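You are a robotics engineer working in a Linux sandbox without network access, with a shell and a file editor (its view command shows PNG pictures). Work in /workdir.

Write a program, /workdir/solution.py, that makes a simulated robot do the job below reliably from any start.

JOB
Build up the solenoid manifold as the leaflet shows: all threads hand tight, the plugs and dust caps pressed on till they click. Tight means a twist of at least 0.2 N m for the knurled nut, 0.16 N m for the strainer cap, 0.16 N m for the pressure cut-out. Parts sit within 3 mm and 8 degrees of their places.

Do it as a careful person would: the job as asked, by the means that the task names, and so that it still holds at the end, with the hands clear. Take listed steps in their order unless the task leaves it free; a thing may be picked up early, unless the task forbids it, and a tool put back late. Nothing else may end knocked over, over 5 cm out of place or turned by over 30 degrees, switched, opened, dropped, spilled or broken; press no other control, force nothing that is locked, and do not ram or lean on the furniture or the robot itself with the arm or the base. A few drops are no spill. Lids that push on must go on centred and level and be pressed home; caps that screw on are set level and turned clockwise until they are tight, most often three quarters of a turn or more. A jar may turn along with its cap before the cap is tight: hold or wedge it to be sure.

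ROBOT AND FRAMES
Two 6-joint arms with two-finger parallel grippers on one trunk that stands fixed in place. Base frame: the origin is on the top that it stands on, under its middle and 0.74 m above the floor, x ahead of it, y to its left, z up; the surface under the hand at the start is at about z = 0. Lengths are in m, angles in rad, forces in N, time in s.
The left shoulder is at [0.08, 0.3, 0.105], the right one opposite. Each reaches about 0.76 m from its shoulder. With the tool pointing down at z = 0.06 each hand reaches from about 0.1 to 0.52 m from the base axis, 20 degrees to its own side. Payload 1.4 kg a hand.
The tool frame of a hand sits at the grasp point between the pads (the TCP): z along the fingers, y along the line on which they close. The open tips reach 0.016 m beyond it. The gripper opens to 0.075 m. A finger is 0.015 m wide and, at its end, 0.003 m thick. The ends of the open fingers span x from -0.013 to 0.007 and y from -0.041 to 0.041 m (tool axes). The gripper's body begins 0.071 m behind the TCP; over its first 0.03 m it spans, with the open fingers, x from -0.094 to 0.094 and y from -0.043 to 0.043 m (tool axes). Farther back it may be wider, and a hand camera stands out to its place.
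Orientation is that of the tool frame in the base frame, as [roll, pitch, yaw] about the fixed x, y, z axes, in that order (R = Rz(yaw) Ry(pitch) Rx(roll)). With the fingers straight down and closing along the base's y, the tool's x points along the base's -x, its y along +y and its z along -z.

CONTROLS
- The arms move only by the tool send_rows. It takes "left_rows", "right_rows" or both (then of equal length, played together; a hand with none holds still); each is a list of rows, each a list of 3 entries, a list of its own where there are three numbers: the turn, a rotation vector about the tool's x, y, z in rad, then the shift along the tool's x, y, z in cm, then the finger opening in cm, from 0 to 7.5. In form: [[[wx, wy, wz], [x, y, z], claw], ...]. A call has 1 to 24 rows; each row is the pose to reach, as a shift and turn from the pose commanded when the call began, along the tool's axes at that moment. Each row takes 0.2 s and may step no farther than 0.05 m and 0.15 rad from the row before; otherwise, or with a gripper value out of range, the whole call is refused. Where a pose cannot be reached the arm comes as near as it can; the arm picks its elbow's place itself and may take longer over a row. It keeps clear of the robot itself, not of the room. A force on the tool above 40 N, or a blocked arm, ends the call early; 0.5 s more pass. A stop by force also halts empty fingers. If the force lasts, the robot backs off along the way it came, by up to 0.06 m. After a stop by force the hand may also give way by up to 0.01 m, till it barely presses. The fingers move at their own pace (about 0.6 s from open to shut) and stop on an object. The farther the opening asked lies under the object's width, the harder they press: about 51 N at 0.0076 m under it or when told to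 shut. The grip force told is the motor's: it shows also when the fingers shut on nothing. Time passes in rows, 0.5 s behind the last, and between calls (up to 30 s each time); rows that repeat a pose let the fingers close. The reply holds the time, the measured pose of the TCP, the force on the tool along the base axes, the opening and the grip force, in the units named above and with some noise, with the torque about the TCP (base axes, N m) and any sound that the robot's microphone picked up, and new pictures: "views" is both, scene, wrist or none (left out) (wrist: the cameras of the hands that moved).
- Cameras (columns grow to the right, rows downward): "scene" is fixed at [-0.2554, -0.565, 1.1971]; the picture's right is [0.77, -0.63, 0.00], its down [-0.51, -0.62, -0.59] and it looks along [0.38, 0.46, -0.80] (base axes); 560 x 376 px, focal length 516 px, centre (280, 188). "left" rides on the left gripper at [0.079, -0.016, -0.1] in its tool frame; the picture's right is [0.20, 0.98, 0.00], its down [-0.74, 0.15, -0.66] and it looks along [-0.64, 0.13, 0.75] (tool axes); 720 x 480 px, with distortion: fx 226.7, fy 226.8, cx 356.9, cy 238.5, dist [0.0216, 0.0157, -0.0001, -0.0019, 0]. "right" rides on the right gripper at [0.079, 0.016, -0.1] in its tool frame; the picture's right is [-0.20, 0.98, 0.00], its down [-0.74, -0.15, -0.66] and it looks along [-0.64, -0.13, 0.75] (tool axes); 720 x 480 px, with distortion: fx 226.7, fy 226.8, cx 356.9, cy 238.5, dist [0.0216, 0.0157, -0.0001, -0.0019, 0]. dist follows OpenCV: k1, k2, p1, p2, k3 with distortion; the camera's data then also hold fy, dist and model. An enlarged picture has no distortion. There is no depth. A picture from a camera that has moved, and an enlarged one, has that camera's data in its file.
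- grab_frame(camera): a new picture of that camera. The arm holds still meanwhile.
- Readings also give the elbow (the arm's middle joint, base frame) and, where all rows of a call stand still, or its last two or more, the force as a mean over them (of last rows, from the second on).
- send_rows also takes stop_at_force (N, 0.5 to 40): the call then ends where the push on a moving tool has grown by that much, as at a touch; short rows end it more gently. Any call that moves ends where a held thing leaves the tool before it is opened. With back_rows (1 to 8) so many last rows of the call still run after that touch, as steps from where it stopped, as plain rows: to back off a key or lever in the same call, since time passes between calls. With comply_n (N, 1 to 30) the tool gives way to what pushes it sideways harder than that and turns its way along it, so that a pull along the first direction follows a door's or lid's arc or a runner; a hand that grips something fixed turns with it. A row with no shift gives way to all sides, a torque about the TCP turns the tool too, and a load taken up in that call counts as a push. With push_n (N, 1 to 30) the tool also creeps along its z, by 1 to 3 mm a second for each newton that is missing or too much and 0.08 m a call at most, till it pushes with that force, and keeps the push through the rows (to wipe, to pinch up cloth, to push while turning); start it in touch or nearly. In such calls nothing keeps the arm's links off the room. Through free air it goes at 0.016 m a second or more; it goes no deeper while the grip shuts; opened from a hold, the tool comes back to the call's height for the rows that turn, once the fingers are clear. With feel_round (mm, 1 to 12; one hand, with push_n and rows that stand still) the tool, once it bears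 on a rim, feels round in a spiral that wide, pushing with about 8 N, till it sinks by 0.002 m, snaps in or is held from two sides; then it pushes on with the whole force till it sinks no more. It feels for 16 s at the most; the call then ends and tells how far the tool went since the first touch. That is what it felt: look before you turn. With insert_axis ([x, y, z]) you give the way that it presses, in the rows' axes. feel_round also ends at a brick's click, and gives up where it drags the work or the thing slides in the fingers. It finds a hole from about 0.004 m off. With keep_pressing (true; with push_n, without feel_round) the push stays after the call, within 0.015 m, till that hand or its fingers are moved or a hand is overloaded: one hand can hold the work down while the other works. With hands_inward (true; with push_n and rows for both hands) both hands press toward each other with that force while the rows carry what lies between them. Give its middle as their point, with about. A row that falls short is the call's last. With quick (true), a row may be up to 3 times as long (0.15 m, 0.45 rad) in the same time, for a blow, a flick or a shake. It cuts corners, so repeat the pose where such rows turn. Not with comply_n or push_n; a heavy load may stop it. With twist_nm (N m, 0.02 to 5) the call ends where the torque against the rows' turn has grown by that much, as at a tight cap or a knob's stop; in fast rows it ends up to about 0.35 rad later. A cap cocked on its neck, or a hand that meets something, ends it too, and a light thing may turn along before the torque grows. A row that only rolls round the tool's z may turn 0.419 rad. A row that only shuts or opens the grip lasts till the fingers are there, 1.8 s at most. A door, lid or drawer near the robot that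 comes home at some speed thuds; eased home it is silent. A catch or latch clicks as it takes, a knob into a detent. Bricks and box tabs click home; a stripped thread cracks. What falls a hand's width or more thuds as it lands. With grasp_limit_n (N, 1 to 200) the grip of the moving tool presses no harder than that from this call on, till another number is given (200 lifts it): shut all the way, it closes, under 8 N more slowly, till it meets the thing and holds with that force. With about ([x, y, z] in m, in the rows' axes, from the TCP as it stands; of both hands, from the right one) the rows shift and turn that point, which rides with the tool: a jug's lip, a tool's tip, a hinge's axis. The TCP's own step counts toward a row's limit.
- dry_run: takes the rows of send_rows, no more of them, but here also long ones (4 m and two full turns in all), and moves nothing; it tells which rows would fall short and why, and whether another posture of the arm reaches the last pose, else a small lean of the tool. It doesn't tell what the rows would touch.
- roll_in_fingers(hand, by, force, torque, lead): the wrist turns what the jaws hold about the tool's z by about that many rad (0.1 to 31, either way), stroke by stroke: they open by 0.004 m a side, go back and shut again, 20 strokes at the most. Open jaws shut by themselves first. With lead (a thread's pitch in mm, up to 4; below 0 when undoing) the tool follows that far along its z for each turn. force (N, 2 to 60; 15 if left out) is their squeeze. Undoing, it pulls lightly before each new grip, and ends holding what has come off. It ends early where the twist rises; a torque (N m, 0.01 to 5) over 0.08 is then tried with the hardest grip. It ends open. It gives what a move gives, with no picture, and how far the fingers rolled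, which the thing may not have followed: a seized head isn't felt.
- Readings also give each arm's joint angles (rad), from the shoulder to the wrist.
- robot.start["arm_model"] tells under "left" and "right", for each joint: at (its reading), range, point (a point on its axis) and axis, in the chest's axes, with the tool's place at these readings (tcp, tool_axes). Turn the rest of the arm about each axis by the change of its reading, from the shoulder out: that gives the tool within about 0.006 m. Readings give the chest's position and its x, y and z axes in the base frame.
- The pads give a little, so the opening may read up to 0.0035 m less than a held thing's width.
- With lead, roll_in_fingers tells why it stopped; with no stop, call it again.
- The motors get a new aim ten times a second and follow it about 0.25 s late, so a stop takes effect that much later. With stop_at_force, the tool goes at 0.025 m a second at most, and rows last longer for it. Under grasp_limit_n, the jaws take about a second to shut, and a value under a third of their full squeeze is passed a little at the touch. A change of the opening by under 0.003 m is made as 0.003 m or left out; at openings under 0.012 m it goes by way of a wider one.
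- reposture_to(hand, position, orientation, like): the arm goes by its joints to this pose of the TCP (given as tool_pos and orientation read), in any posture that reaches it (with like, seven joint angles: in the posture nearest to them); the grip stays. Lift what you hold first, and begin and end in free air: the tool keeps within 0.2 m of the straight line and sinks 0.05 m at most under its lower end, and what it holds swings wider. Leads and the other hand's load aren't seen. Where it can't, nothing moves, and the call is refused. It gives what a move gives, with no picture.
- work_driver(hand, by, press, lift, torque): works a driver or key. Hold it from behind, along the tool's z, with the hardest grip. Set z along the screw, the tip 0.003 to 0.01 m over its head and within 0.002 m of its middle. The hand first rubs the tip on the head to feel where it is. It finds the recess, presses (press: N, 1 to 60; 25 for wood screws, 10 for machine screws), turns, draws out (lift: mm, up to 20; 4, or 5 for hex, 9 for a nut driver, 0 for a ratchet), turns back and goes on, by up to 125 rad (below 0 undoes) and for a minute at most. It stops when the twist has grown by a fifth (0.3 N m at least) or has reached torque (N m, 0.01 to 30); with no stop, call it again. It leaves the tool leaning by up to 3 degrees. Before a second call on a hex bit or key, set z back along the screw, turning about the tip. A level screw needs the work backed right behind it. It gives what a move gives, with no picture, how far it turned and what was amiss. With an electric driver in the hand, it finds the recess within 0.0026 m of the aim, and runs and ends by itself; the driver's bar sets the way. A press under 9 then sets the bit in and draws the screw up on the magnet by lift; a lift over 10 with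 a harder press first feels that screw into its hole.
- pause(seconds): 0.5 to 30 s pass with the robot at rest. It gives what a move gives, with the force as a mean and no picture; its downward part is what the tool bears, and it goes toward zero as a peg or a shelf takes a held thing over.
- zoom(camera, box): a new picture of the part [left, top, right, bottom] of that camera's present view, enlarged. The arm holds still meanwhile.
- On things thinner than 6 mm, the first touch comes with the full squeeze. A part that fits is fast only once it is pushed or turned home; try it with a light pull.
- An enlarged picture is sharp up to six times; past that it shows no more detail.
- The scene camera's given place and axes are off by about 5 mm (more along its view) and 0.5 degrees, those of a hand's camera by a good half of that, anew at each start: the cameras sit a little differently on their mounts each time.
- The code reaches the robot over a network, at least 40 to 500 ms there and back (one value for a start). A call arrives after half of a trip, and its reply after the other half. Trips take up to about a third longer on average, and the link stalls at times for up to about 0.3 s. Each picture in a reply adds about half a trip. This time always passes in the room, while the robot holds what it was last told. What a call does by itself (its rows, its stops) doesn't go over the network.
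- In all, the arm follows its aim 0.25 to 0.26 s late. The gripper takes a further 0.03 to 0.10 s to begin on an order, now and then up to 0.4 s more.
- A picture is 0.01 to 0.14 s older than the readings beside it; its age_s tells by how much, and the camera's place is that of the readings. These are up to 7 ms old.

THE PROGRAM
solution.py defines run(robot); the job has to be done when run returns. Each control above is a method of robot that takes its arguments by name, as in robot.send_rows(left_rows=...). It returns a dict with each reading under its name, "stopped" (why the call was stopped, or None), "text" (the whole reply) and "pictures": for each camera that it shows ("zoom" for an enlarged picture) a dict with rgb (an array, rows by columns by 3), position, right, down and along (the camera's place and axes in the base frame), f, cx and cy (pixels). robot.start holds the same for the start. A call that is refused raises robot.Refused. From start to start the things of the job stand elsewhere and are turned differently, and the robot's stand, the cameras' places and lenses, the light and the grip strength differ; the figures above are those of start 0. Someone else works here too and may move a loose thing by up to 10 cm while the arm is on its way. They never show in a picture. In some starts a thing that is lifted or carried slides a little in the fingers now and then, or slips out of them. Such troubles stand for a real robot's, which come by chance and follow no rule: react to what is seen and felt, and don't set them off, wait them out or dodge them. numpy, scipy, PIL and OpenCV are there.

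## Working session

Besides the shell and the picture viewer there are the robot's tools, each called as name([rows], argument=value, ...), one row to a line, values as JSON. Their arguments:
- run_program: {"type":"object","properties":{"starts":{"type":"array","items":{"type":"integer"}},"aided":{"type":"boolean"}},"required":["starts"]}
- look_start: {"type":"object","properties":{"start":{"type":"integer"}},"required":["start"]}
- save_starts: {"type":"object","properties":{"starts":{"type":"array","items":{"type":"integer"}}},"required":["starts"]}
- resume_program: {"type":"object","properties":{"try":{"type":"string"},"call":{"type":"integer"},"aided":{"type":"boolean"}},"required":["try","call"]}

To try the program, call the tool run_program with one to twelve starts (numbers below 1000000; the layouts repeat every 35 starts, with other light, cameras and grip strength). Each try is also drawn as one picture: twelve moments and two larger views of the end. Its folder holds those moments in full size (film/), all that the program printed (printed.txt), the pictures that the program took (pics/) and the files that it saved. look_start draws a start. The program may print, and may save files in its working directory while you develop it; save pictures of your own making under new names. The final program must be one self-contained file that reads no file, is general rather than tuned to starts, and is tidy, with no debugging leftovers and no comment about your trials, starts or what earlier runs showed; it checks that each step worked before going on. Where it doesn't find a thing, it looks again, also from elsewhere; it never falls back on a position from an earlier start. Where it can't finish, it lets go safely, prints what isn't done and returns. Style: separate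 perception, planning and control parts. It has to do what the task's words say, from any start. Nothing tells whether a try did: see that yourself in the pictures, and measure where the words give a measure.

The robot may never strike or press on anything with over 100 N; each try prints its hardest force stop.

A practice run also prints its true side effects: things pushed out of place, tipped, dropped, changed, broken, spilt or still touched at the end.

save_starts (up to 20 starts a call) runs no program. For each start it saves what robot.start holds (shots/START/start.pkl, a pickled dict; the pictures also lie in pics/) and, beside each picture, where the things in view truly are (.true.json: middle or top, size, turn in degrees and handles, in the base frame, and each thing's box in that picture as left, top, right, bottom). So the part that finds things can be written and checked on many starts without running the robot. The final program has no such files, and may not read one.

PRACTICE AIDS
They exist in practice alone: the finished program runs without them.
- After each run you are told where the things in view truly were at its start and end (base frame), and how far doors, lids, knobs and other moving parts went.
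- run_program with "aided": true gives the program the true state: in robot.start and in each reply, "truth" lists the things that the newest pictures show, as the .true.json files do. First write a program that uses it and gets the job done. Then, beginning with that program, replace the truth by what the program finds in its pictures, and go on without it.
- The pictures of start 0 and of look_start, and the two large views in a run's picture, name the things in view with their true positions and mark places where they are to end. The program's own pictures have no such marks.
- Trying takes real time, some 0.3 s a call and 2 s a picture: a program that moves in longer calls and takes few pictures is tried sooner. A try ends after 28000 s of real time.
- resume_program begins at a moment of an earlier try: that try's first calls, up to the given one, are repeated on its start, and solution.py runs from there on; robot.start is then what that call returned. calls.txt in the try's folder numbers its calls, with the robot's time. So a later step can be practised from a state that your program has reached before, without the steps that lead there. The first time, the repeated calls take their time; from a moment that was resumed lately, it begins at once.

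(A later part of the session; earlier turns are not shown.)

```bash
cd /workdir && cat src/h_planning.py
```

```text
# =====================================================================================================================
# Planning: free paths, places to look from, and the grasps and stopovers that bring a part to its seat
# =====================================================================================================================

FOLDED = np.array([0, -0.1, 1.6, 1.3, np.pi / 2, 0])
PARKED = FOLDED + [-1.0, 0, 0, 0, 0, 0]
SWEEP = np.array([0.45, 0.45, 0.4, 0.28, 0.22, 0.14])  # The most that any part of the hand moves per radian of a joint.
HOVER = 45 * MM


def swept(turns):
    """About how far (m) the hand moves when the joints turn by these angles."""
    return np.linalg.norm(turns * SWEEP, axis=-1)


def guard_distances(world, tools):
    """How far, at each of the tool poses, the hand stays outside the zones that the robot guards round its feet."""
    centres = GUARDED_BEADS[:, :3] @ tools[:, :3, :3].transpose(0, 2, 1) + tools[:, None, :3, 3]
    zones = [Body(GUARDED, model.foot) for model in world.models.values()]
    apart = clearances(zones, centres.reshape(-1, 3), np.tile(GUARDED_BEADS[:, 3], len(tools)), 0.04)
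    return apart.reshape(len(tools), -1).min(1)


class Space:
    """The room in which one arm moves, with its hand at an opening and perhaps a part in it."""

    UNKNOWN_PARTS = 30 * MM  # Paths keep this much farther from the bench, where parts may lie unseen.

    def __init__(self, world, side, gap, without=None, parked=False, extra=()):
        self.world, self.model = world, world.models[side]
        self.obstacles = [*world.obstacles(side, without, parked), *extra]
        self.gap, self.load, self.margin = gap, np.zeros((0, 4)), 0.02 + min(0.03, 2 * world.tool_doubt(side))
        if held := world.held(side):
            corners = apply(world.belief.values[held], held.kind.hull.corners)
            self.load = np.c_[corners, np.full(len(corners), 1 * MM)]

    def distances(self, joints, gap, loaded, most):
        """For rows of joint readings, how near the arm comes to the bench and how near to anything else."""
        links, tools = self.model.links(joints)
        hand = np.r_[hand_beads(round(gap / MM), self.model.camera_y), self.load[:len(self.load) * loaded]]
        groups = [(tools, hand), *[(links[:, link], spheres) for link, spheres in LIMB_BEADS.items()]]
        centres = np.concatenate([spheres[:, :3] @ frames[:, :3, :3].transpose(0, 2, 1) + frames[:, None, :3, 3]
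                                  for frames, spheres in groups], axis=1)
        radii = np.concatenate([spheres[:, 3] for _, spheres in groups])
        apart = clearances(self.obstacles, centres.reshape(-1, 3), np.tile(radii, len(joints)), most)
        apart = apart.reshape(len(joints), -1).min(1)
        # The robot keeps its hand, as wide as when open, off its own shoulder and upper arm.
        hand = hand_beads(round(WIDEST / MM), self.model.camera_y)
        for link, (start, end, radius) in ((0, ((0, 0, 0), (0, 0, 100), 48)), (1, LIMBS[1][0])):
            frames = np.linalg.inv(links[:, link]) @ tools
            local = (hand[:, :3] @ frames[:, :3, :3].transpose(0, 2, 1) + frames[:, None, :3, 3]) / MM
            own = (np.linalg.norm(local - np.clip(local, start, end), axis=2) - radius) * MM - hand[:, 3]
            apart = np.minimum(apart, own.min(1))
        return (centres[..., 2] - radii).min(1), apart

    def clearance(self, joints):
        """The room that rows of postures leave for travelling."""
        above, apart = self.distances(joints, self.gap, True, self.margin + 0.02)
        guarded = guard_distances(self.world, self.model.chain.forward(joints)) + self.margin - 15 * MM
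        return np.min([above - self.UNKNOWN_PARTS, apart, guarded], axis=0)

    @staticmethod
    def along(path, pace):
        """Postures along a path of joint waypoints, at most a pace (m) apart, and how far along each lies."""
        lengths = np.r_[0, np.cumsum(swept(np.diff(path, axis=0)))]
        marks = np.linspace(0, lengths[-1], 2 + int(lengths[-1] / pace))
        return np.array([np.interp(marks, lengths, column) for column in np.transpose(path)]).T, marks

    def passable(self, path, ends, rooms, growth):
        """Whether a path keeps a clearance that grows, from the room at two end postures, with the distance from them."""
        for pace in (0.06, 0.008):
            joints = self.along(path, pace)[0]
            needed = (rooms + growth * swept(joints[:, None] - ends)).min(1) - 2 * MM
            if (self.clearance(joints) < np.minimum(needed, self.margin)).any():
                return False
        return True

    def exits(self, joints):
        """Ways out of a posture into the open: straight up, toward the folded posture, or both."""
        tool = self.model.links(joints[None])[1][0]
        lifted, room = self.model.inverse(np.array([shifted(tool, height * Z) for height in (0.025, 0.05, 0.08)]))
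        for way in ([joints, *lifted[:count]] for count in range(4) if (room[:count] > 0.01).all()):
            folded = np.r_[way[-1][0], FOLDED[1:5], way[-1][5]]
            yield way
            yield from ([*way, way[-1] + share * (folded - way[-1])] for share in (0.25, 0.5, 1))

    def route(self, start, goal):
        """A free path of joint waypoints, or None."""
        ends = np.array([start, goal])
        passable = functools.partial(self.passable, ends=ends, rooms=self.clearance(ends))
        paths = [np.array([*out, *back[::-1]]) for out in self.exits(start) for back in list(self.exits(goal))]
        for path in sorted(paths, key=lambda path: swept(np.diff(path, axis=0)).sum() + 0.01 * len(path))[:150]:
            if passable(path, growth=0.12):
                return path
        for growth in (0.08, 0.02):
            if path := self.explore(start, goal, functools.partial(passable, growth=growth)):
                return path
        return None

    def explore(self, start, goal, passable):
        """Grows a tree of free steps from either end until the two meet, and cuts the corners of that path."""
        trees, (low, high) = ([[start]], [[goal]]), (self.model.chain.limits + [0.03, -0.03]).T

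        def nearest(tree, posture):
            return tree[swept(np.array([way[-1] for way in tree]) - posture).argmin()]

        for turn in range(700):
            tree, other = trees[turn % 2], trees[1 - turn % 2]
            centre = tree[RANDOM.integers(len(tree))][-1]
            aim = centre + RANDOM.random() ** 2 * (RANDOM.random() * (FOLDED - centre) + RANDOM.normal(size=6) * 0.1 / SWEEP)
            way = nearest(tree, aim)
            ahead = np.clip(way[-1] + (aim - way[-1]) * min(1, 0.08 / swept(aim - way[-1])), low, high)
            if passable([way[-1], ahead]):
                tree.append([*way, ahead])
                if passable([ahead, nearest(other, ahead)[-1]]):
                    rest, path = (tree[-1] + nearest(other, ahead)[::-1])[::-1 if turn % 2 else 1][1:], [start]
                    while rest:
                        far = next(k for k in range(len(rest))[::-1] if not k or passable([path[-1], rest[k]]))
                        rest, path = rest[far + 1:], [*path, rest[far]]
                    return path
        return None


def looking_poses(point, distances, pitches=(-30, -15, 0, 15, 30, 45)):
    """Tool poses that have a point a little beyond the finger tips, where the hand's camera sees it."""
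    return np.array([pose(point, rot(yaw * DEG * Z) @ rot(pitch * DEG * Y) @ TOOL_DOWN) @ pose(-distance * Z)
                     for yaw in range(0, 360, 15) for pitch in pitches for distance in distances])


def viewpoints(world, side, point, distances, near, without=None):
    """Postures from which a hand's camera has a free and steep view of a point, the nearest to a posture first."""
    space, model = Space(world, side, WIDEST, parked=True), world.models[side]
    tools = looking_poses(point, distances)
    joints, room = model.inverse(tools)
    eyes = (tools @ model.mount)[:, :3, 3]
    steepness = unit(eyes - point)[:, 2]
    costs = swept(joints - near) + 0.3 * np.maximum(0.8 - steepness, 0)
    bodies = [*world.bodies(without), *world.arm_bodies(other_side(side), PARKED)]
    marks = point + 0.012 * np.array([0 * Z, X, Y, -X, -Y])
    partly_hidden = []
    for k in np.argsort(costs):
        if room[k] > 0.04 and steepness[k] > 0.55 and space.clearance(joints[[k]])[0] > space.margin - 0.01:
            shown = cast(bodies, eyes[k], unit(marks - eyes[k]))[0] > np.linalg.norm(marks - eyes[k], axis=1) - 0.012
            if shown.all():
                yield joints[k]
            elif shown[0]:
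                partly_hidden.append((costs[k] - shown.sum(), k))
    yield from (joints[k] for _, k in sorted(partly_hidden))


# A pose at which a part is taken or left, how far it is lifted there, and the step whose seat it is, if any.
Station = collections.namedtuple("Station", "frame lift cost step")


class Hold(collections.namedtuple("Hold", "side station grasp spin opening stroke cost")):
    """A way to hold a part at a station; the stroke is the angle by which the hand can turn it clockwise from there."""

    @property
    def tool(self):
        return self.station.frame @ self.spin @ self.grasp.frame


def seat_station(world, step):
    return Station(world.seat(step, step.rest), max(step.mouth - step.rest + 10, 22) * MM, 0, step)


class Router:
    """Finds the cheapest chain of pick-ups and set-downs, by either arm, that ends with a part at a station."""

    MOVE = 2.5  # The cost of moving the part once.
    CONTENT = 0.5  # How much worse than hoped a hold may be before others are looked into.
    NOTCH, LONGEST_STROKE = 7.5 * DEG, 2.75

    def __init__(self, world, part, failed=(), extra=()):
        self.world, self.part, self.kind, self.failed = world, part, part.kind, failed
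        self.spaces = [Space(world, side, WIDEST, part, True, extra) for side in SIDES]
        self.here, grasps = Station(world.frame(part), HOVER, 0, None), list(part.kind.grasps)
        if part.parent in SIDES:
            grasps.append(part.grasp._replace(frame=inv(world.belief.values[part]), cost=0))
            grasps += [part.grasp._replace(cost=1)] if world.sits_as(part, part.grasp) else []
        self.begin(grasps)

    def begin(self, grasps):
        self.grasps, self.frames = grasps, np.array([grasp.frame for grasp in grasps])
        self.stations, self.costs, self.holds = [], np.zeros((0, 2, len(grasps))), {}
        self.add([self.here])

    def hopeful_costs(self, station, arm, grasps):
        """By grasps and spins: the tool poses at a station, and their costs if nothing is in the way."""
        tools = station.frame @ self.kind.spins @ self.frames[grasps, None]
        costs, model = np.full(tools.shape[:2], np.inf), self.spaces[arm].model
        level = (np.abs(tools[..., 2, 1]) < 0.42) & (tools[..., 2, 2] < -0.45)
        hand = hand_beads(40, model.camera_y)
        level[level] = (tools[level][:, 2, :3] @ hand[:, :3].T - hand[:, 3]).min(1) + tools[level][:, 2, 3] > 0.5 * MM
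        if level.any():
            tilt = np.arccos(-tools[level][:, 2, 2].clip(-1, 1))
            joints, room = model.inverse(tools[level])
            room = np.minimum(room, model.inverse(pose(station.lift * Z) @ tools[level])[1])
            way = swept(joints - self.world.joints[model.side])
            costs[level] = (np.where(room > 0.015, 0.02 / np.abs(room), np.inf) + 0.1 * np.abs(joints[:, 5])
                            + 8 * np.maximum(-0.35 - joints[:, 1], 0) + 30 * tools[level][:, 2, 1] ** 2
                            + 1.5 * np.maximum(joints[:, 0] - 1.2, 0)
                            + 3 * (1 - guard_distances(self.world, tools[level]) / 0.04) ** 2
                            + (tilt / ((12 if station.step else 60) * DEG)) ** 2
                            + np.minimum(way, 0.3) * (3 if station is self.here else 0.5))
        return tools, costs + np.array([self.grasps[k].cost for k in grasps])[:, None]

    def add(self, stations):
        every = np.arange(len(self.grasps))
        self.stations += stations
        costs = [[self.hopeful_costs(station, arm, every)[1].min(1) for arm in range(2)] for station in stations]
        self.costs = np.r_[self.costs, np.reshape(costs, (-1, 2, len(every)))]

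    def failed_twice(self, side, tool):
        return sum(side == hold.side and (separation(tool, hold.tool) < (0.012, 12 * DEG)).all() for hold in self.failed) > 1

    def check(self, index, arm, grasp):
        """The best hold with a grasp at a station, now with regard to what is in the way."""
        station, space, width = self.stations[index], self.spaces[arm], self.grasps[grasp].width
        tools, costs = (values[0] for values in self.hopeful_costs(station, arm, [grasp]))
        best = Hold(SIDES[arm], station, self.grasps[grasp], None, WIDEST, 0, np.inf)
        if station.step and station.step.method == "screw":
            return self.for_turning(best, space, costs.min())
        for spin in np.argsort(costs):
            if costs[spin] >= best.cost:
                break
            tool = tools[spin]
            if self.failed_twice(best.side, tool):
                continue
            heights = np.linspace(0, station.lift, 5)
            joints = space.model.inverse(np.array([shifted(tool, height * Z) for height in heights]))[0]
            shut = space.distances(joints[:1], width - 3 * MM, False, 0.012)[1][0] if station.step else np.inf
            for play in (4 * MM,) if station.step else (9 * MM, 5 * MM, 3 * MM):
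                opening = min(width + 2 * play, WIDEST)
                above, apart = (values.min() for values in space.distances(joints, opening, False, 0.012))
                fingers = hand_beads(round(opening / MM), space.model.camera_y)
                own = clearances([Body(self.kind.hull, station.frame)], apply(tool, fingers[:, :3]), fingers[:, 3], 0.01)
                if above < 0.5 * MM or own.min() < 0 or shut < 0.3 * MM:
                    break
                cost = costs[spin] + 3 * (1 - min(apart, play + 2 * MM, 10 * MM) / (10 * MM)) ** 2 + 0.6 * MM / above
                if apart > 0.5 * MM and cost < best.cost:
                    best = best._replace(spin=self.kind.spins[spin], opening=opening, cost=cost)
                if apart > play:
                    break
        return best

    def for_turning(self, hold, space, cost):
        """The hold from which the hand can make the longest clockwise stroke."""
        station, opening = hold.station, hold.grasp.width + 8 * MM
        spins = np.array([pose(turn=-angle * Z) for angle in np.arange(0, 2 * np.pi - 0.01, self.NOTCH)])
        tools, free = station.frame @ spins @ hold.grasp.frame, np.full(len(spins), np.isfinite(cost))
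        for height in ((station.step.seat - station.step.rest) * MM, station.lift):
            joints, room = space.model.inverse(pose(height * Z) @ tools)
            free &= (room > 0.025) & (np.abs(joints[:, 5]) < 1.9)
            if free.any():
                free[free] = space.distances(joints[free], opening, False, 0.012)[1] > 3.5 * MM
        strokes = np.array([0 if self.failed_twice(hold.side, tool) else (np.roll(free, -k).argmin() - 1) * self.NOTCH
                            for k, tool in enumerate(tools)]).clip(0, self.LONGEST_STROKE)
        best = (strokes - 0.05 * np.abs(joints[:, 5])).argmax()
        if strokes[best] < 0.35:
            return hold
        return hold._replace(spin=spins[best], opening=opening, stroke=strokes[best],
                             cost=cost + 0.5 + 1.2 / strokes[best] ** 2)

    def best_hold(self, index):
        """The best hold at one station with any grasp, or None."""
        best = None
        for arm, grasp in sorted(np.ndindex(self.costs.shape[1:]), key=lambda link: self.costs[index][link]):
            if self.costs[index, arm, grasp] >= (best.cost if best else np.inf):
                break
            hold = self.check(index, arm, grasp)
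            best = hold if hold.cost < (best.cost if best else np.inf) else best
        return best

    def pick_up(self):
        """The best hold where the part lies, or None; if need be, one that is shallow, off centre or askew."""
        self.begin(self.kind.grasps)
        hopeful, hold = np.flatnonzero(np.isfinite(self.costs[0]).any(0)), self.best_hold(0)
        if hold or not len(hopeful):
            return hold
        most = np.array([4 * MM, 0, min(6 * MM, self.kind.height / 4), 12 * DEG, 5 * DEG, 15 * DEG])
        tip, square, askew = pose(TIP * Z), [], []
        for k in RANDOM.choice(hopeful, 60 if self.kind.turned else 900):
            shares, grasp = RANDOM.uniform([-1, 0, -1, -1, -1, -1], [1, 0, 0, 1, 1, 1]), self.grasps[k]
            for grasps, way in ((square, shares * most * (1, 0, 1, 0, 1, 0)), (askew, shares * most)):
                grasps.append(Grasp(grasp.frame @ nudged(tip, way) @ inv(tip), grasp.width, 0.3 * shares @ shares))
        self.begin(askew)
        if hold := self.best_hold(0):
            grasp = next(grasp for grasp, other in zip(square, askew) if other is hold.grasp)
            return hold._replace(grasp=grasp, spin=hold.spin @ hold.grasp.frame @ inv(grasp.frame))
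        return None

    def cheapest(self, goals):
        """The cheapest chain by the present costs, as (station, arm, grasp) for each pick-up and set-down."""
        arrive = np.full(len(self.stations), np.inf)
        carry = np.full(self.costs.shape[1:], np.inf)
        extra = np.array([station.cost for station in self.stations])
        if self.part.parent in SIDES:
            carry[SIDES.index(self.part.parent), len(self.kind.grasps):] = 0
        else:
            arrive[0] = 0
        layers, best = [], (np.inf, [])
        for _ in range(5):
            taken = None
            if np.isfinite(arrive).any():
                totals = arrive[:, None, None] + self.costs + self.MOVE
                carry, taken = totals.min(0), totals.argmin(0)
            totals = (carry + self.costs).reshape(len(arrive), -1)
            arrive = totals.min(1) + extra
            layers.append((taken, totals.argmin(1)))
            station = goals[arrive[goals].argmin()]
            if arrive[station] < best[0]:
                best = (arrive[station], [])
                for taken, brought in layers[::-1]:
                    hold = divmod(brought[station], len(self.grasps))
                    best[1].insert(0, (station, *hold))
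                    if taken is not None:
                        station = taken[hold]
                        best[1].insert(0, (station, *hold))
            arrive[[0, *goals]] = np.inf
            if np.isinf(arrive).all():
                break
        return best

    def solve(self, goals):
        """Checks only what lies on the cheapest chain, until that chain holds."""
        while True:
            cost, chain = self.cheapest(goals)
            unchecked = [link for link in chain if link not in self.holds]
            if not unchecked:
                return cost, [self.holds[link] for link in chain]
            for link in unchecked:
                self.holds[link] = self.check(*link)
                self.costs[link] = max(self.holds[link].cost - self.CONTENT, self.costs[link] - 0.2)
                if np.isinf(self.costs[link]):
                    break

    def stopovers(self, toward, upright=0.0):
        """Stations on the free bench on the way to a place, with a bonus for those where the part stands upright."""
        world, here = self.world, self.here.frame[:3, 3]
        spots = GRID[::7, ::7].reshape(-1, 3)
        reach = np.min([np.linalg.norm(spots[:, :2] - model.chain.base, axis=1) for model in world.models.values()], axis=0)
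        spots = spots[(reach > 0.16) & (reach < 0.42) & (spots[:, 0] > 0.07) & (np.abs(spots[:, 1]) < 0.55)]
        free = clearances(self.spaces[0].obstacles, spots, np.zeros(len(spots)), 0.12) - self.kind.hull.radius
        costs = (0.012 / np.maximum(free, 1e-4) + np.linalg.norm(spots - here, axis=1)
                 + np.linalg.norm(spots - toward, axis=1))
        chosen = []
        for k in np.argsort(costs):
            apart = 0.045 if abs(spots[k, 1]) < 0.08 else 0.08
            if free[k] > 0.015 and all(np.linalg.norm(spots[k] - spots[other]) > apart for other in chosen):
                chosen.append(k)
        chosen = sorted(chosen, key=lambda k: costs[k] - 0.5 * (abs(spots[k, 1]) < 0.08))[:14]
        return [Station(frame, HOVER, costs[k] + upright * (frame[2, 2] < 0.9), None) for k in chosen
                for frame in resting_frames(self.kind, spots[k] * (1, 1, 0), self.kind.rests, 30)]

    def put_away(self):
        """The holds that bring the part to a free place; one that sits too deep in the hand is let go just over it."""
        places = self.stopovers(self.here.frame[:3, 3], 2 * self.MOVE)
        for drop in (0, 4 * MM, 10 * MM, 20 * MM) if self.part.parent in SIDES else (0,):
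            self.add([place._replace(frame=shifted(place.frame, drop * Z)) for place in places])
            if holds := self.solve(list(range(1, len(self.stations))))[1]:
                return holds
        return []

    def plan(self, step=None):
        """The holds that bring the part to a step's seat, or to any free place on the bench; empty if there are none."""
        if self.part.parent == "bench" and not self.best_hold(0):
            return list(filter(None, [self.pick_up()]))
        if step is None:
            return self.put_away()
        self.add([seat_station(self.world, step)])
        if self.part.step is step:
            return list(filter(None, [self.best_hold(1)]))
        cost, holds = self.solve([1])
        if cost < 2 * self.MOVE + 2 - self.MOVE * (self.part.parent in SIDES):
            return holds
        self.add(self.stopovers(self.stations[1].frame[:3, 3]))
        return self.solve([1])[1]
```

```bash
cd /workdir && cat src/i_control.py; cat src/b_models.py
```

```text
# =====================================================================================================================
# Control: moving one arm, and the moves that put a part on its seat
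# =====================================================================================================================


class Trouble(Exception):
    """Something went otherwise than planned."""


class Stopped(Trouble):
    """The robot ended a move early."""


class Arm:
    """Moves an arm in true poses. Its commands lead the readings by what friction and weight hold the joints back."""

    MOST_LEAD = 0.025
    STIFFNESS = np.array([80, 90, 90, 10, 10, 10])  # N m per radian that a joint lags behind its command.
    FULL_GRIP = 50

    def __init__(self, robot, world, side):
        self.robot, self.world, self.side, self.model = robot, world, side, world.models[side]
        self.command, self.lead, self.opening = self.joints, np.zeros(6), WIDEST
        self.doubt, self.clicked, self.reply = 0.0, False, robot.start

    @property
    def joints(self):
        return self.world.joints[self.side]

    @property
    def tool(self):
        return self.model.tool(self.joints).frame

    @property
    def gap(self):
        return self.world.gaps[self.side]

    def reading(self, name):
        return self.reply[f"{self.side}_{name}"]

    def joints_for(self, tools):
        joints, room = self.model.inverse(np.reshape(tools, (-1, 4, 4)))
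        if room.min() < 0.003:
            raise Trouble("a pose is out of reach")
        return joints

    def send(self, commands, **options):
        """Plays rows of joint commands."""
        chain = self.model.chain
        commands = np.clip(commands, chain.limits[:, 0] + 0.004, chain.limits[:, 1] - 0.004)
        for rows in np.array_split(commands, 1 + (len(commands) - 1) // 24):
            steps = inv(chain.forward(self.command)) @ chain.forward(rows)
            entries = [[rotvec(step).tolist(), (100 * step[:3, 3]).tolist(), 100 * float(self.opening)] for step in steps]
            try:
                self.reply = reply = self.robot.send_rows(**{self.side + "_rows": entries}, **options)
            except self.robot.Refused as refusal:
                raise Trouble(f"a move was refused: {refusal}") from refusal
            self.world.read(reply)
            self.command = rows[-1]
            self.clicked |= any(sound in str(reply.get("heard")) for sound in ("snap", "click"))
            if reply["stopped"] or "out of reach" in reply["text"]:
                self.command, self.lead, self.doubt = self.joints, np.zeros(6), 1.0
                raise Stopped(reply["stopped"] or "the arm fell short")

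    def reckon(self):
        """After a stop the command is not known; in free air it lies close to the reading."""
        self.command = self.command + self.doubt * (self.joints - self.command)
        self.doubt /= 1 + self.doubt

    def rows_along(self, postures, paces):
        """Picks rows from close postures so that each step is allowed and moves the hand by about its pace (m)."""
        tools = self.model.chain.forward(postures)
        shifts = np.linalg.norm(np.diff(tools[:, :3, 3], axis=0), axis=1)
        turns = Rotation.from_matrix(tools[1:, :3, :3] @ tools[:-1, :3, :3].transpose(0, 2, 1)).magnitude()
        swings = np.abs(np.diff(postures, axis=0)).max(1)
        efforts = np.max([shifts / 0.042, turns / 0.13, (shifts + 0.06 * swings) / paces], axis=0)
        efforts = np.r_[0, np.cumsum(efforts + 1e-9)]
        marks = np.linspace(0, efforts[-1], 2 + int(efforts[-1]))[1:]
        return np.array([np.interp(marks, efforts, column) for column in postures.T]).T

    def travel(self, goal, opening=None):
        """Goes to a posture along a free path, the slower the nearer it comes to anything or to its end."""
        space = Space(self.world, self.side, self.gap if opening is None else max(self.gap, opening))
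        path = space.route(self.joints, goal)
        if path is None:
            raise Trouble("there is no free way")
        postures, marks = space.along(path, 0.004)
        room = np.minimum(np.interp(marks, marks[::4], space.clearance(postures[::4])), 0.6 * (marks[-1] - marks))
        postures += np.linspace(self.command - self.joints, np.zeros(6), len(postures))
        self.opening, self.lead = self.opening if opening is None else opening, np.zeros(6)
        self.send(np.r_[self.rows_along(postures, np.clip(1.5 * room[1:], 0.012, 0.07)), [goal]],
                  **({} if opening is None else {"grasp_limit_n": self.FULL_GRIP}))
        self.reckon()

    def follow(self, tools, pace=0.012, rests=2, **options):
        """Moves the command through true poses that lie close together."""
        rows = self.rows_along(np.r_[[self.command], self.joints_for(tools) + self.lead], pace)
        self.send(np.r_[rows, rows[[-1] * rests]], **options)

    def glide(self, tool, pace=0.012, rests=2):
        """Moves the command along a straight line to a true pose."""
        start = self.model.tool(self.command - self.lead).frame
        way = difference(tool, start)
        self.follow([nudged(start, share * way) for share in np.linspace(0, 1, 12)[1:]], pace, rests)

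    def correct(self, tool, within, tries):
        """In free air, makes up for the joints' lag until the tool is at a true pose to within a distance (m)."""
        for left in range(tries, -1, -1):
            self.lead = np.clip(self.command - self.joints, -self.MOST_LEAD, self.MOST_LEAD)
            if not left or np.linalg.norm(difference(tool, self.tool) * [1, 1, 0.4, 0.02, 0.02, 0.01]) < within:
                break
            self.glide(tool, 0.004)

    def settle(self, tool, within, pace=0.012, tries=4):
        self.glide(tool, pace)
        self.correct(tool, within, tries)

    def rise(self, height):
        """Goes straight up by a height, or by as much of it as is in reach."""
        tools = np.array([shifted(self.tool, share * height * Z) for share in np.linspace(0, 1, 9)])
        reached = np.cumprod(self.model.inverse(tools)[1] > 0.005).sum()
        if reached > 1:
            self.glide(tools[reached - 1], rests=1)

    def work_fingers(self, opening, done, **options):
        self.opening = opening
        for _ in range(4):
            with contextlib.suppress(Stopped):
                self.send(self.command[None], **options)
            if done():
                break

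    def grip(self, force):
        def done():
            return self.gap < 2 * MM or self.reading("finger_force") > 0.75 * min(force, 35) - 0.5

        self.work_fingers(0, done, grasp_limit_n=force)

    def release(self, opening):
        self.work_fingers(opening, lambda: self.gap > opening - 1.5 * MM)
        self.reckon()

    def holds(self, width):
        return -6.5 * MM < self.gap - width < 3 * MM

    def push(self, point, force, rocking=0.0):
        """Leans down on a point ever harder, and then rocks to and fro (m), until something clicks; eases off again."""
        jacobian = self.model.chain.jacobian(self.joints + self.model.error(self.joints[None])[0])
        give = jacobian.T @ np.r_[-Z, np.cross(point - self.tool[:3, 3], -Z)] / self.STIFFNESS
        eased, floor = self.command, self.tool[2, 3] - 11 * MM

        def lean(*commands, pace=0.008):
            rows = self.rows_along(Space.along([self.command, *commands], 1 * MM)[0], pace)
            self.send(np.r_[rows, rows[[-1, -1]]])

        with contextlib.suppress(Stopped):
            for _ in range(7):
                missing = force - self.reading("contact_force")[2]
                if not self.clicked and missing > 2 and self.tool[2, 3] > floor:
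                    lean(self.command + min(missing, 10) * give)
            for way in (X, Y) if rocking else ():
                swing = np.linalg.solve(jacobian, np.r_[rocking * way, 0, 0, 0])
                if not self.clicked:
                    lean(self.command + swing, self.command - swing, self.command, pace=0.002)
            lean(eased, pace=0.02)


class Seating:
    """Puts a held part onto its seat. Heights are those of the part's foot over the bench, in millimetres."""

    OVERSHOOT = 3.5  # How far below a height the command goes, so that the lagging arm gets there.
    PUSH = 34  # N with which a part is pressed on at the most.
    TWIST = 0.26  # N m from which on a thread counts as tight.
    RUNNING_GRIP, WRINGING_GRIP = 30, 40  # N; the fingers slip round a part at about 0.01 N m for each.

    def __init__(self, arm, part, hold):
        self.arm, self.world, self.part, self.hold, self.step = arm, arm.world, part, hold, hold.station.step
        arm.clicked = False

    @property
    def in_hand(self):
        return self.world.belief.values[self.part]

    @property
    def height(self):
        return (self.arm.tool @ self.in_hand)[2, 3] / MM

    @property
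    def turn(self):
        """How far clockwise the hand has turned from its hold."""
        return (0.6 - heading((self.arm.tool @ inv(self.tool(0)))[:, 0])) % (2 * np.pi) - 0.6

    def tool(self, height, turn=0.0):
        return self.world.seat(self.step, height) @ self.hold.spin @ pose(turn=-turn * Z) @ inv(self.in_hand)

    def entered(self):
        """Whether the part has gone over the mouth of its seat, rather than been pushed up or aside in the fingers."""
        frame, step = inv(self.world.seat(self.step, 0)) @ self.arm.tool @ self.in_hand, self.step
        return (np.linalg.norm(frame[:2, 3]) < 4.5 * MM and frame[2, 2] > np.cos(15 * DEG)
                and (step.method != "slide" or self.height < step.mouth - 2))

    def hover(self, over, within):
        self.arm.settle(self.tool(self.step.mouth + over), within, 0.004)

    def lower(self, height):
        """Lets the part down to a height, and stirs it in growing circles where it catches."""
        start = max(self.height, height)
        for stage in np.linspace(start, height, 2 + int((start - height) / 14))[1:]:
            for radius in (0, 1.5 * MM, 3 * MM, 4.5 * MM):
                if radius:
                    self.stir(radius)
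                self.arm.glide(self.tool(stage - self.OVERSHOOT), 0.003)
                if self.height < stage + 1.8:
                    break
            else:
                raise Trouble(f"the {self.part.kind.name} catches on its seat")

    def stir(self, radius):
        height, twist = self.height - self.OVERSHOOT, 0 if self.part.kind.turned else 4 * DEG
        self.arm.follow([shifted(self.tool(height, twist * np.sin(k * np.pi / 4.75)),
                                 radius * min(1, (1 + k) / 3, (19 - k) / 3) * np.array([np.cos(k), np.sin(k), 0]))
                         for k in range(20)], 0.005)

    def press(self):
        """Presses the part on as hard as the grip bears; tells whether it clicked."""
        if not self.arm.clicked:
            thin = self.part.kind is not PLUG
            self.arm.grip(self.part.kind.squeeze if thin else 2 * self.arm.FULL_GRIP)
            self.arm.push(self.world.seat(self.step, self.height)[:3, 3], 20 if thin else self.PUSH)
        return self.arm.clicked

    def poke(self):
        """Presses the part, once it is let go, home with the shut finger tips; tells whether it clicked."""
        arm, turn = self.arm, self.arm.tool[:3, :3]
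        top = self.world.seat(self.step, self.step.rest)[:3, 3] + self.part.kind.height * Z
        lowest = np.interp(turn[2, 0], [-0.05, 0.05], [FINGER_FRONT, FINGER[0][1]])
        tool = pose(top - turn @ np.array([lowest * MM, 0, TIP]), turn)
        arm.settle(shifted(tool, 7 * MM * Z), 1.5 * MM, tries=2)
        arm.grip(30)
        arm.settle(shifted(tool, 3 * MM * Z), 0.7 * MM, 0.004)
        arm.glide(shifted(tool, -self.OVERSHOOT * MM * Z), 0.003)
        arm.push(top, self.PUSH, 6 * MM)
        arm.rise(15 * MM)
        arm.release(self.hold.opening)
        return arm.clicked

    def screw(self, fresh):
        """Turns the part stroke by stroke until it resists, and wrings it with a harder grip; tells whether it is tight.

        A fresh part that sits badly in the hand is only started on its thread, so that it can be gripped anew."""
        step, first, turned, wrung = self.step, min(self.height, self.step.rest), 0.0, False
        badly_held = fresh and not self.world.sits_as(self.part, self.part.grasp, 0.6)
        self.arm.grip(self.RUNNING_GRIP)
        while turned < (3 if badly_held else step.turn + 25):
            height = np.interp(turned + self.hold.stroke / 2, [0, step.turn], [first, step.seat])
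            if turned:
                self.regrip(height, self.RUNNING_GRIP)
            resisted = self.stroke(height, self.hold.stroke, 0.01, twist_nm=self.TWIST)
            stuck, wrung = wrung and self.turn < 0.3, resisted
            turned += max(self.turn, 0.3) + 2 * resisted
            if resisted:
                # This stroke runs out without a stop, since a stop lets the hand twist back.
                self.regrip(height, self.WRINGING_GRIP)
                if self.stroke(height, min(self.hold.stroke, 0.55), 0.003) or stuck:
                    return True
        return False

    def stroke(self, height, angle, pace, **options):
        """Turns the part clockwise with a light push; tells whether it resisted with the twist."""
        try:
            self.arm.follow([self.tool(height - 1.5, turn) for turn in np.linspace(0, angle, 24)], pace, **options)
        except Stopped as stop:
            if "torque" not in str(stop):
                raise
            return True
        return self.arm.reading("torque")[2] > self.TWIST

    def regrip(self, height, force):
        self.arm.release(self.hold.opening)
        self.arm.follow([self.tool(height, turn) for turn in np.linspace(max(self.turn, 0), 0, 24)], 0.02)
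        self.arm.correct(self.tool(height), 1.2 * MM, 2)
        self.arm.grip(force)
        if not self.arm.holds(self.hold.grasp.width):
            raise Trouble(f"the {self.part.kind.name} is no longer between the fingers")

    def leave(self):
        """Lets go of the part on its seat and draws the hand out."""
        sunk = max(self.step.rest - self.height, 0) * MM
        self.arm.release(self.hold.opening)
        self.world.mount(self.part, self.step, 4 * MM)
        self.arm.rise(self.hold.station.lift + sunk)
# =====================================================================================================================
# Models: the parts, the fixtures and the robot, with sizes in millimetres
# =====================================================================================================================

WOOD, DARK, SLATE, LIGHT, STEEL, BRASS, COPPER, RED, GREEN, BLUE, ANY = range(11)

# Share, mean and spread of (log red/green, log blue/green, log brightness), relative to the bench's wood.
COLOUR_MODES = {
    WOOD: [(0.9, (0, 0, -0.05), (0.04, 0.06, 0.22)), (0.1, (-0.02, 0.03, -0.5), (0.04, 0.07, 0.25))],
    DARK: [(0.8, (-0.15, 0.27, -1.2), (0.06, 0.08, 0.45)), (0.2, (-0.05, 0.12, -1.7), (0.1, 0.12, 0.4))],
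< truncated lines 302-305 >
... -0.65, -0.7), (0.12, 0.22, 0.55)), (0.1, (-0.21, -0.15, 0.35), (0.05, 0.22, 0.2))],
    COPPER: [(1, (0.38, -0.18, -0.5), (0.2, 0.17, 0.45))],
    RED: [(1, (1.1, 0.2, -0.85), (0.24, 0.13, 0.45))],
    GREEN: [(1, (-0.9, -0.28, -1.0), (0.3, 0.18, 0.5))],
    BLUE: [(1, (-0.62, 0.85, -0.65), (0.18, 0.16, 0.5))],
}

TOOL_DOWN = np.diag([-1.0, 1.0, -1.0])
TIP = 16 * MM
WIDEST = 75 * MM

# A grip closes through a point at a height on the part's axis (or aside from it), with the finger tips a depth beyond
# that point, which lies a lead ahead of their middle. Its turns (degrees) take the part's y axis to the line of closing.
ALONG_X, ALONG_Y, ALONG_Z = (90 * Z, 270 * Z), (0 * Z, 180 * Z), (90 * X, 270 * X)
Grip = collections.namedtuple("Grip", "width height depth turns cost aside lead", defaults=[ALONG_Y[:1], 0, 0, 0])
Grasp = collections.namedtuple("Grasp", "frame width cost")


class Kind:
    """A kind of part, standing on its origin: its looks, hull, sides to rest on, grasps and squeeze (N) for carrying."""

    def __init__(self, name, solids, hull, ups, grips, squeeze, turned=True):
        self.name, self.shape, self.hull, self.squeeze = name, Shape(solids), Shape(hull), squeeze
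        self.turned, self.height = turned, self.hull.corners[:, 2].max()
        self.colour = max(solids, key=lambda solid: solid.half.prod()).colour
        self.rests, self.lowest_up = [self.resting(up) for up in ups], min(up[2] for up in ups)
        slants = np.arange(15 * DEG, np.arccos(self.lowest_up), 30 * DEG)
        self.leanings = [self.resting(rot(yaw * Z) @ rot(slant * Y) @ Z) for slant in slants
                         for yaw in np.arange(0, 6, 9 if turned else 0.52 / np.sin(slant))]
        self.grasps = [Grasp(pose(np.array([0, grip.aside, grip.height]) * MM, turn * DEG)
                             @ pose(turn=rot(pitch * DEG * Y) @ TOOL_DOWN)
                             @ pose((-grip.lead * MM, 0, grip.depth * MM - TIP)), grip.width * MM, grip.cost)
                       for grip in grips for turn in grip.turns for pitch in np.arange(-180, 180, 7.5)]
        # The turns about its axis that leave the part as it is.
        self.spins = np.array([pose(turn=spin * DEG * Z) for spin in range(0, 360, 15 if turned else 360)])

    def resting(self, up):
        """The pose in which the part, with one of its directions up, touches the bench over the origin."""
        turn = rot(np.pi * X if up[2] < -0.99 else turn_between(up, Z))
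        return pose(-(self.hull.corners @ turn[2]).min() * Z - (turn @ self.hull.middle) * (1, 1, 0), turn)


def coil_solids(colour):
    walls = [((-13.3, -11), (-10.3, 10.3)), ((11, 13.3), (-10.3, 10.3)), ((-13.3, 13.3), (8.1, 10.3)),
             ((-13.3, 13.3), (-10.3, -8.1))]
    return [block((-19, 19), (-19, 19), (0, 40), colour), rod(12.6, 39, 40.05, LIGHT), rod(7.1, 39, 40.1, ANY),
            block((-14.3, 14.3), (-19.05, 0), (25.5, 36), LIGHT), block((-13.4, 13.4), (-52, -19), (0.4, 10.4), colour),
            *[block(xs, ys, (10.4, 20.8), DARK, at=(0, -39, 0)) for xs, ys in walls]]


def coil_kind(name, colour):
    hull = [block((-19, 19), (-19, 19), (0, 40), ANY), block((-13.4, 13.4), (-52, -19), (0.4, 20.8), ANY)]
    return Kind(name, coil_solids(colour), hull, [Z, X, -X, -Y, -Z],
                [Grip(38, 19, 7, ALONG_X), Grip(38, 31, 6, ALONG_Y, 0.3), Grip(38, 31, 5, ALONG_X, 0.6)], 30, turned=False)


def dust_cap_kind(name, colour):
    return Kind(name, [lathe([(10.8, 0), (10.8, 13.9), (9.9, 16)], colour), rod(7.7, -0.05, 1, ANY)],
                [rod(10.8, 0, 16, ANY, sides=12)], [Z, X, -Z],
                [Grip(21.6, 9, 5), *[Grip(21.6, height, 2.5, cost=1, lead=2.5) for height in (5, 11)]], 35)


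RING = Kind("seal ring", tube(8, 12, 0, 8, DARK), [rod(11.6, 0, 8, ANY, sides=12)], [Z, X],
            [Grip(23, 4, 2.5), Grip(23, 3.5, 0.3, cost=0.4, lead=3.5)], 1.5)
NUT = Kind("knurled nut", [lathe([(14, 4), (14, 14.9), (12.75, 16)], BRASS), rod(9, 0, 4, BRASS),
                           rod(6.1, 15, 16.05, ANY), rod(6.7, -0.05, 1, ANY)],
           [rod(9, 0, 4, ANY, sides=12), rod(13.6, 4, 16, ANY, sides=12)], [Z, X, -Z],
           [Grip(27, 10.5, 3.5), Grip(27, 8.5, 3, cost=1)], 25)
STRAINER_CAP = Kind("strainer cap", [lathe([(17.75, 0), (17.75, 24.7), (15.9, 27)], BRASS), rod(13, -0.05, 1, ANY)],
                    [rod(17.75, 0, 27, ANY, sides=12)], [Z, X, -Z], [Grip(35.5, 17, 7), Grip(35.5, 9, 6, cost=1)], 30)
STRAINER = Kind("mesh strainer", [rod(9.85, 0, 41.9, STEEL), rod(10, 41.9, 48, STEEL), rod(10, 48, 48.02, LIGHT),
                                  rod(7.6, 47, 48.05, DARK)],
                [rod(10, 0, 48, ANY, sides=12)], [Z, X], [Grip(20, 39, 6), Grip(20, 30, 5, cost=0.3)], 10)
CUT_OUT = Kind("pressure cut-out",
               [rod(8.6, 0, 10.3, BRASS, sharp=False), lathe([(10.8, 10.3), (13.2, 11.9), (13.2, 18.6)], STEEL),
                rod(13.5, 18.6, 22.5, RED), lathe([(14, 22.5), (14, 43.5), (12.2, 45)], LIGHT), rod(7.7, 45, 46, DARK),
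                rod(6.3, -0.05, 1, ANY)],
               [rod(9, 0, 10.3, ANY, sides=12), rod(13.2, 10.3, 46, ANY, sides=12)], [X, Z, -Z],
               [Grip(26.5, 32, 6), Grip(26.5, 26, 4, cost=1), Grip(46, 23, 5, ALONG_Z, 1)], 25)
PLUG = Kind("coil plug",
            [block((-9.3, 9.3), (-6.85, 6.85), (0, 9.3), DARK), block((-12.5, 12.5), (-12.5, 12.5), (9.3, 36), LIGHT, 2.5),
             rod(7.4, 12.5, 18.5, LIGHT, at=(0, 0, 22.9), axis=-Y, sides=6),
             lathe([(6.75, 18.5), (6.75, 25.2), (5.8, 25.9)], DARK, at=(0, 0, 22.9), axis=-Y)],
            [block((-9.3, 9.3), (-6.85, 6.85), (0, 9.3), ANY), block((-12.5, 12.5), (-12.5, 12.5), (9.3, 36), ANY),
             rod(7.4, 12.5, 25.9, ANY, at=(0, 0, 22.9), axis=-Y, sides=8)], [X, -X, Z, -Y, -Z],
            [Grip(25, 25, 6, ALONG_X), Grip(38.4, 22.9, 6, ALONG_Y, 0.3, -6.7), Grip(36, 18, 4, ALONG_Z, 0.3),
             Grip(25, 18, 5, ALONG_X, 1)], 30, turned=False)
RED_CAP, BLUE_CAP = dust_cap_kind("red dust cap", RED), dust_cap_kind("blue dust cap", BLUE)
BLUE_COIL, GREEN_COIL = coil_kind("blue coil", BLUE), coil_kind("green coil", GREEN)
RED_COIL = coil_kind("red coil", RED)

POSTS = (-72, 0, 72)
HOUSING, NIPPLE, STUB = -148, 148, 61.9


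def manifold_solids():
    """The manifold about the bench under its middle post; x runs from the housing to the nipple, y to the back."""
    solids = [block((-184, 184), (-29.1, 84.1), (0, 8), SLATE), rod(7, HOUSING, NIPPLE, COPPER, at=(0, 0, 28.6), axis=X),
              block((-45.3, 45.3), (-24.9, -12.3), (8, 8.1), LIGHT)]
    for x in POSTS:
        at, branch = (x, 0, 0), (x, 0, 28.6)
        solids += [block((-17, 17), (-16, 16), (15.5, 40), BRASS, 3, at=at),
                   rod(13.7, 40, 48.1, BRASS, at=at, sides=6, phase=np.pi / 6), rod(7, 48.1, 94.3, STEEL, at=at),
                   lathe([(5.8, 94.3), (5.8, 103), (5.2, 105.4)], STEEL, at=at),
                   block((-13.25, 13.25), (19.8, 22.7), (35.4, 71.2), STEEL, at=at),
                   rod(5.75, 0, 65.75, COPPER, at=branch, axis=Y), rod(6.7, 65.75, 77.2, BRASS, at=branch, axis=Y)]
    housing, nipple = (HOUSING, 0, 0), (NIPPLE, 0, 0)
    solids += [rod(14.55, 8, 72.7, BRASS, at=housing), rod(12.8, 72.7, 85.7, BRASS, at=housing),
               rod(10.7, 84.7, 85.75, ANY, at=housing), rod(11.2, 17.3, 44, BRASS, at=nipple, sides=6),
               rod(4, 44, 56.7, COPPER, at=nipple), rod(7.1, 56.7, 62.7, BRASS, at=nipple, sides=6),
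               lathe([(5.4, 62.7), (5.4, 71.3), (3.6, 73.7)], BRASS, at=nipple)]
    for x, side, colour in ((HOUSING, -1, RED), (NIPPLE, 1, BLUE)):
        solids += [rod(7.4, 0, STUB - 8, COPPER, at=(x, 0, 28.6), axis=Y), rod(7.4, 36.6, 65.1, COPPER, at=(x, STUB, 0)),
                   rod(6.5, 64.1, 65.15, ANY, at=(x, STUB, 0)),
                   rod(7.4, -8, 8, COPPER, at=(x, STUB - 5, 33.6), axis=unit(Y + Z), sharp=False),
                   block((x - 14.2, x + 14.2), (47.1, 77), (8, 8.1), colour),
                   block((-7.4, 7.4), (-14.2, 14.2), (8, 34.5), COPPER, at=(110 * side, 0, 0)),
                   *[rod(4.7, 8, 13, STEEL, at=(110 * side, y, 0), sides=6) for y in (-17.1, 70.4)]]
    return solids


MANIFOLD = Shape(manifold_solids())

# A part's place on the manifold (on a coil, if it has a base), how it goes on, the heights of its foot where it meets
# its seat, to which it is lowered without force and where it ends, and the turn (rad) that takes a thread home.
Step = collections.namedtuple("Step", "kind place method mouth rest seat turn base", defaults=[0, None])
COIL_STEPS = [Step(kind, (x, 0), "slide", 105.5, 56, 56) for kind, x in zip((BLUE_COIL, GREEN_COIL, RED_COIL), POSTS)]
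STEPS = [Step(STRAINER, (HOUSING, 0), "slide", 86, 58, 52),
         Step(RED_CAP, (HOUSING, STUB), "press", 65.5, 57, 56), Step(BLUE_CAP, (NIPPLE, STUB), "press", 65.5, 57, 56),
         Step(STRAINER_CAP, (HOUSING, 0), "screw", 86, 83, 78.3, 16), Step(CUT_OUT, (NIPPLE, 0), "screw", 74, 71, 65, 22),
         *[Step(RING, (x, 0), "slide", 105.5, 68, 48.1) for x in POSTS], *COIL_STEPS,
         *[Step(NUT, (x, 0), "screw", 105.5, 102, 96, 39) for x in POSTS],
         *[Step(PLUG, (0, -39), "press", 77, 75, 69, base=coil) for coil in COIL_STEPS]]

# What stands at a fixed place beside the manifold: the plug holder, the cans, the rail, and the floor round the bench.
HOLDER = Shape([block((-95, 95), (-22, 22), (0, 13), WOOD, at=(319, -26, 0)),
                *[block((-14.5, 14.5), (-13, 13), (13, 21), WOOD, at=(319 + x, -26, 0)) for x in (-64, 0, 64)]])
BACKGROUND = Shape([rod(50, 0, 260, ANY, at=(-505, 323, 0), sides=8), rod(50, 0, 260, ANY, at=(-610, 332, 0), sides=8),
                    block((-1500, 1500), (385, 1500), (0, 60), ANY), block((-1500, 1500), (440, 1500), (0, 300), ANY)])
FLOOR = Shape([block((-2500, -680), (-1500, 400), (-1, 0), ANY), block((680, 2500), (-1500, 400), (-1, 0), ANY),
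               block((-700, 700), (-1500, -395), (-1, 0), ANY)])


def leaflet_shape(half_width, ahead, foot):
    """The leaning board about the middle of its lower edge, and the foot behind it."""
    board = [block((-half_width, half_width), (-ahead, 2), (0, 299 + ahead), LIGHT),
             block((-200, 200), (-0.1, 0), (10, 287), ANY, sharp=False)]
    return Shape([*[solid.moved(pose(4 * MM * Z, -30.5 * DEG * X)) for solid in board],
                  block((-half_width, half_width), (20, 190), (0, foot), ANY, sharp=False)])


LEAFLET, LEAFLET_HULL, LEAFLET_ROOM = leaflet_shape(211, 0, 2), leaflet_shape(217, 4, 25), leaflet_shape(320, 30, 25)
LEAFLET_PLACE = pose((0.03, 0.183, 0))

# Where the manifold and the leaflet may stand before the robot, as long as they have not been found.
UNEXPLORED = Shape([block((200, 900), (-600, 600), (0, 106), ANY), block((520, 900), (-600, 600), (0, 300), ANY)])


def capsule(start, end, radius):
    """A solid round a line between two points."""
    start, line = np.array(start, float), np.subtract(end, start)
    length = np.linalg.norm(line)
    return lathe([(0.6 * radius, -radius), (radius, -0.4 * radius), (radius, length + 0.4 * radius),
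                  (0.6 * radius, length + radius)], ANY, at=start, axis=line / length, sides=10)


def beads(start, end, radius):
    """Spheres (x, y, z, radius in metres) along a line between two points."""
    count = 2 + int(np.linalg.norm(np.subtract(end, start)) / max(1.1 * radius, 5))
    return np.c_[np.linspace(start, end, count), np.full(count, radius)] * MM


MAST = Shape([rod(57, 0, 45, ANY, sides=12), capsule((0, 0, 40), (0, 0, 65), 41), capsule((-2, 0, 77), (-158, 0, 535), 24),
              capsule((-158, 0, 535), (-157, 0, 675), 30), capsule((-122, -38, 665), (-122, 38, 665), 38)])
PEDESTAL = Shape([rod(47, 0, 130, ANY, sides=12)])
FOOT_PLATE = Shape([block((-42, 42), (-104, 104), (0, 2), ANY)])

# The zone round each foot from which the robot itself holds back these spheres on a hand.
GUARDED = Shape([block((-96, 36), (-110, 110), (0, 60), ANY), rod(60, 0, 160, ANY, sides=12)])
GUARDED_BEADS = np.concatenate([beads((83, 0, -108), (85, 0, -114), 20),
                                *[beads((x, 50 * side, -60), (-5, 28 * side, 0), 18) for x in (-70, -5) for side in (-1, 1)]])

# Capsules on each moving link, in the upright posture and about the turntable's axis.
LIMBS = {1: [((20, 0, 105), (20, 0, 369), 40), ((20, -12, 369), (20, 12, 369), 46)],
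         2: [((20, 0, 369), (-40, 0, 420), 46), ((-43, -14, 403), (-43, 14, 403), 45), ((-40, 0, 420), (-40, 0, 614), 38)],
         3: [((-40, -12, 614), (-40, 12, 614), 38), ((-60, 0, 630), (-95, 0, 688), 36)],
         4: [((-40, 0, 680), (-40, 0, 740), 33)]}
LIMB_SHAPES = {link: Shape([capsule(*limb) for limb in limbs]) for link, limbs in LIMBS.items()}
LIMB_BEADS = {link: np.concatenate([beads(*limb) for limb in limbs]) for link, limbs in LIMBS.items()}
LIMB_BEADS[1] = LIMB_BEADS[1][LIMB_BEADS[1][:, 2] > 0.2]

# A finger in the tool's frame, level by level: z, its back's x, and its inner and outer y beyond half the opening.
FINGER = [(15.8, -4.4, 0, 2.7), (2.6, -15.9, 0, 5.3), (-10.3, -26.9, 0.7, 7.2), (-35.6, -51, 2.4, 17.9),
          (-52.4, -75, 4.1, 25.7)]
FINGER_FRONT = 6.3
PALM = Shape([block((-100, 8), (-66, 66), (-90, -50), ANY)])
HAND = Shape([*PALM.solids, capsule((-44, 0, -100), (-44, 0, -130), 32), block((0, 97), (-30, 30), (-126, -95), ANY)])


@functools.lru_cache(64)
def finger_shape(gap):
    """Both fingers at an opening in millimetres."""
    solids = []
    for side in (-1, 1):
        rings = np.array([[(x, side * (gap / 2 + y), z) for x, y in
                           ((FINGER_FRONT, inner), (FINGER_FRONT, outer), (back, outer), (back, inner))]
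                          for z, back, inner, outer in FINGER]) * MM
        solids += [Solid(rings[k:k + 2], DARK) for k in range(len(rings) - 1)]
    return Shape(solids)


@functools.lru_cache(64)
def hand_beads(gap, camera_y):
    """Spheres that fill the gripper and its camera in the tool's frame, at an opening in millimetres."""
    levels = np.array(FINGER[::-1])
    spheres = []
    for z in (14.4, 10.5, 6, 1, -5, -12, -20, -29, -39, -50):
        back, inner, outer = (np.interp(z, levels[:, 0], levels[:, k]) for k in (1, 2, 3))
        radius, back = (outer - inner) / 2, back - 2.5
        for y in (gap / 2 + inner + radius) * np.array([-1, 1]):
            spheres.append(beads((FINGER_FRONT + 1 - radius, y, z), (back + radius, y, z), radius))
    spheres += [beads((-85, y, -76), (-8, y, -76), 16) for y in (-28, 0, 28)]
    spheres += [beads((-92, -36, z), (-92, 36, z), 8) for z in (-62, -100)]
    spheres += [beads((-44, 0, -95), (-44, 0, -125), 31), beads((-10, camera_y, -100), (70, camera_y, -112), 9),
                beads((83, camera_y, -108), (85, camera_y, -114), 18)]
    spheres = np.concatenate(spheres)
    spheres[:, 3] += 0.012 * np.linalg.norm(spheres[:, :3] - TIP * Z, axis=1) * (spheres[:, 2] < 0)
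    return spheres
```

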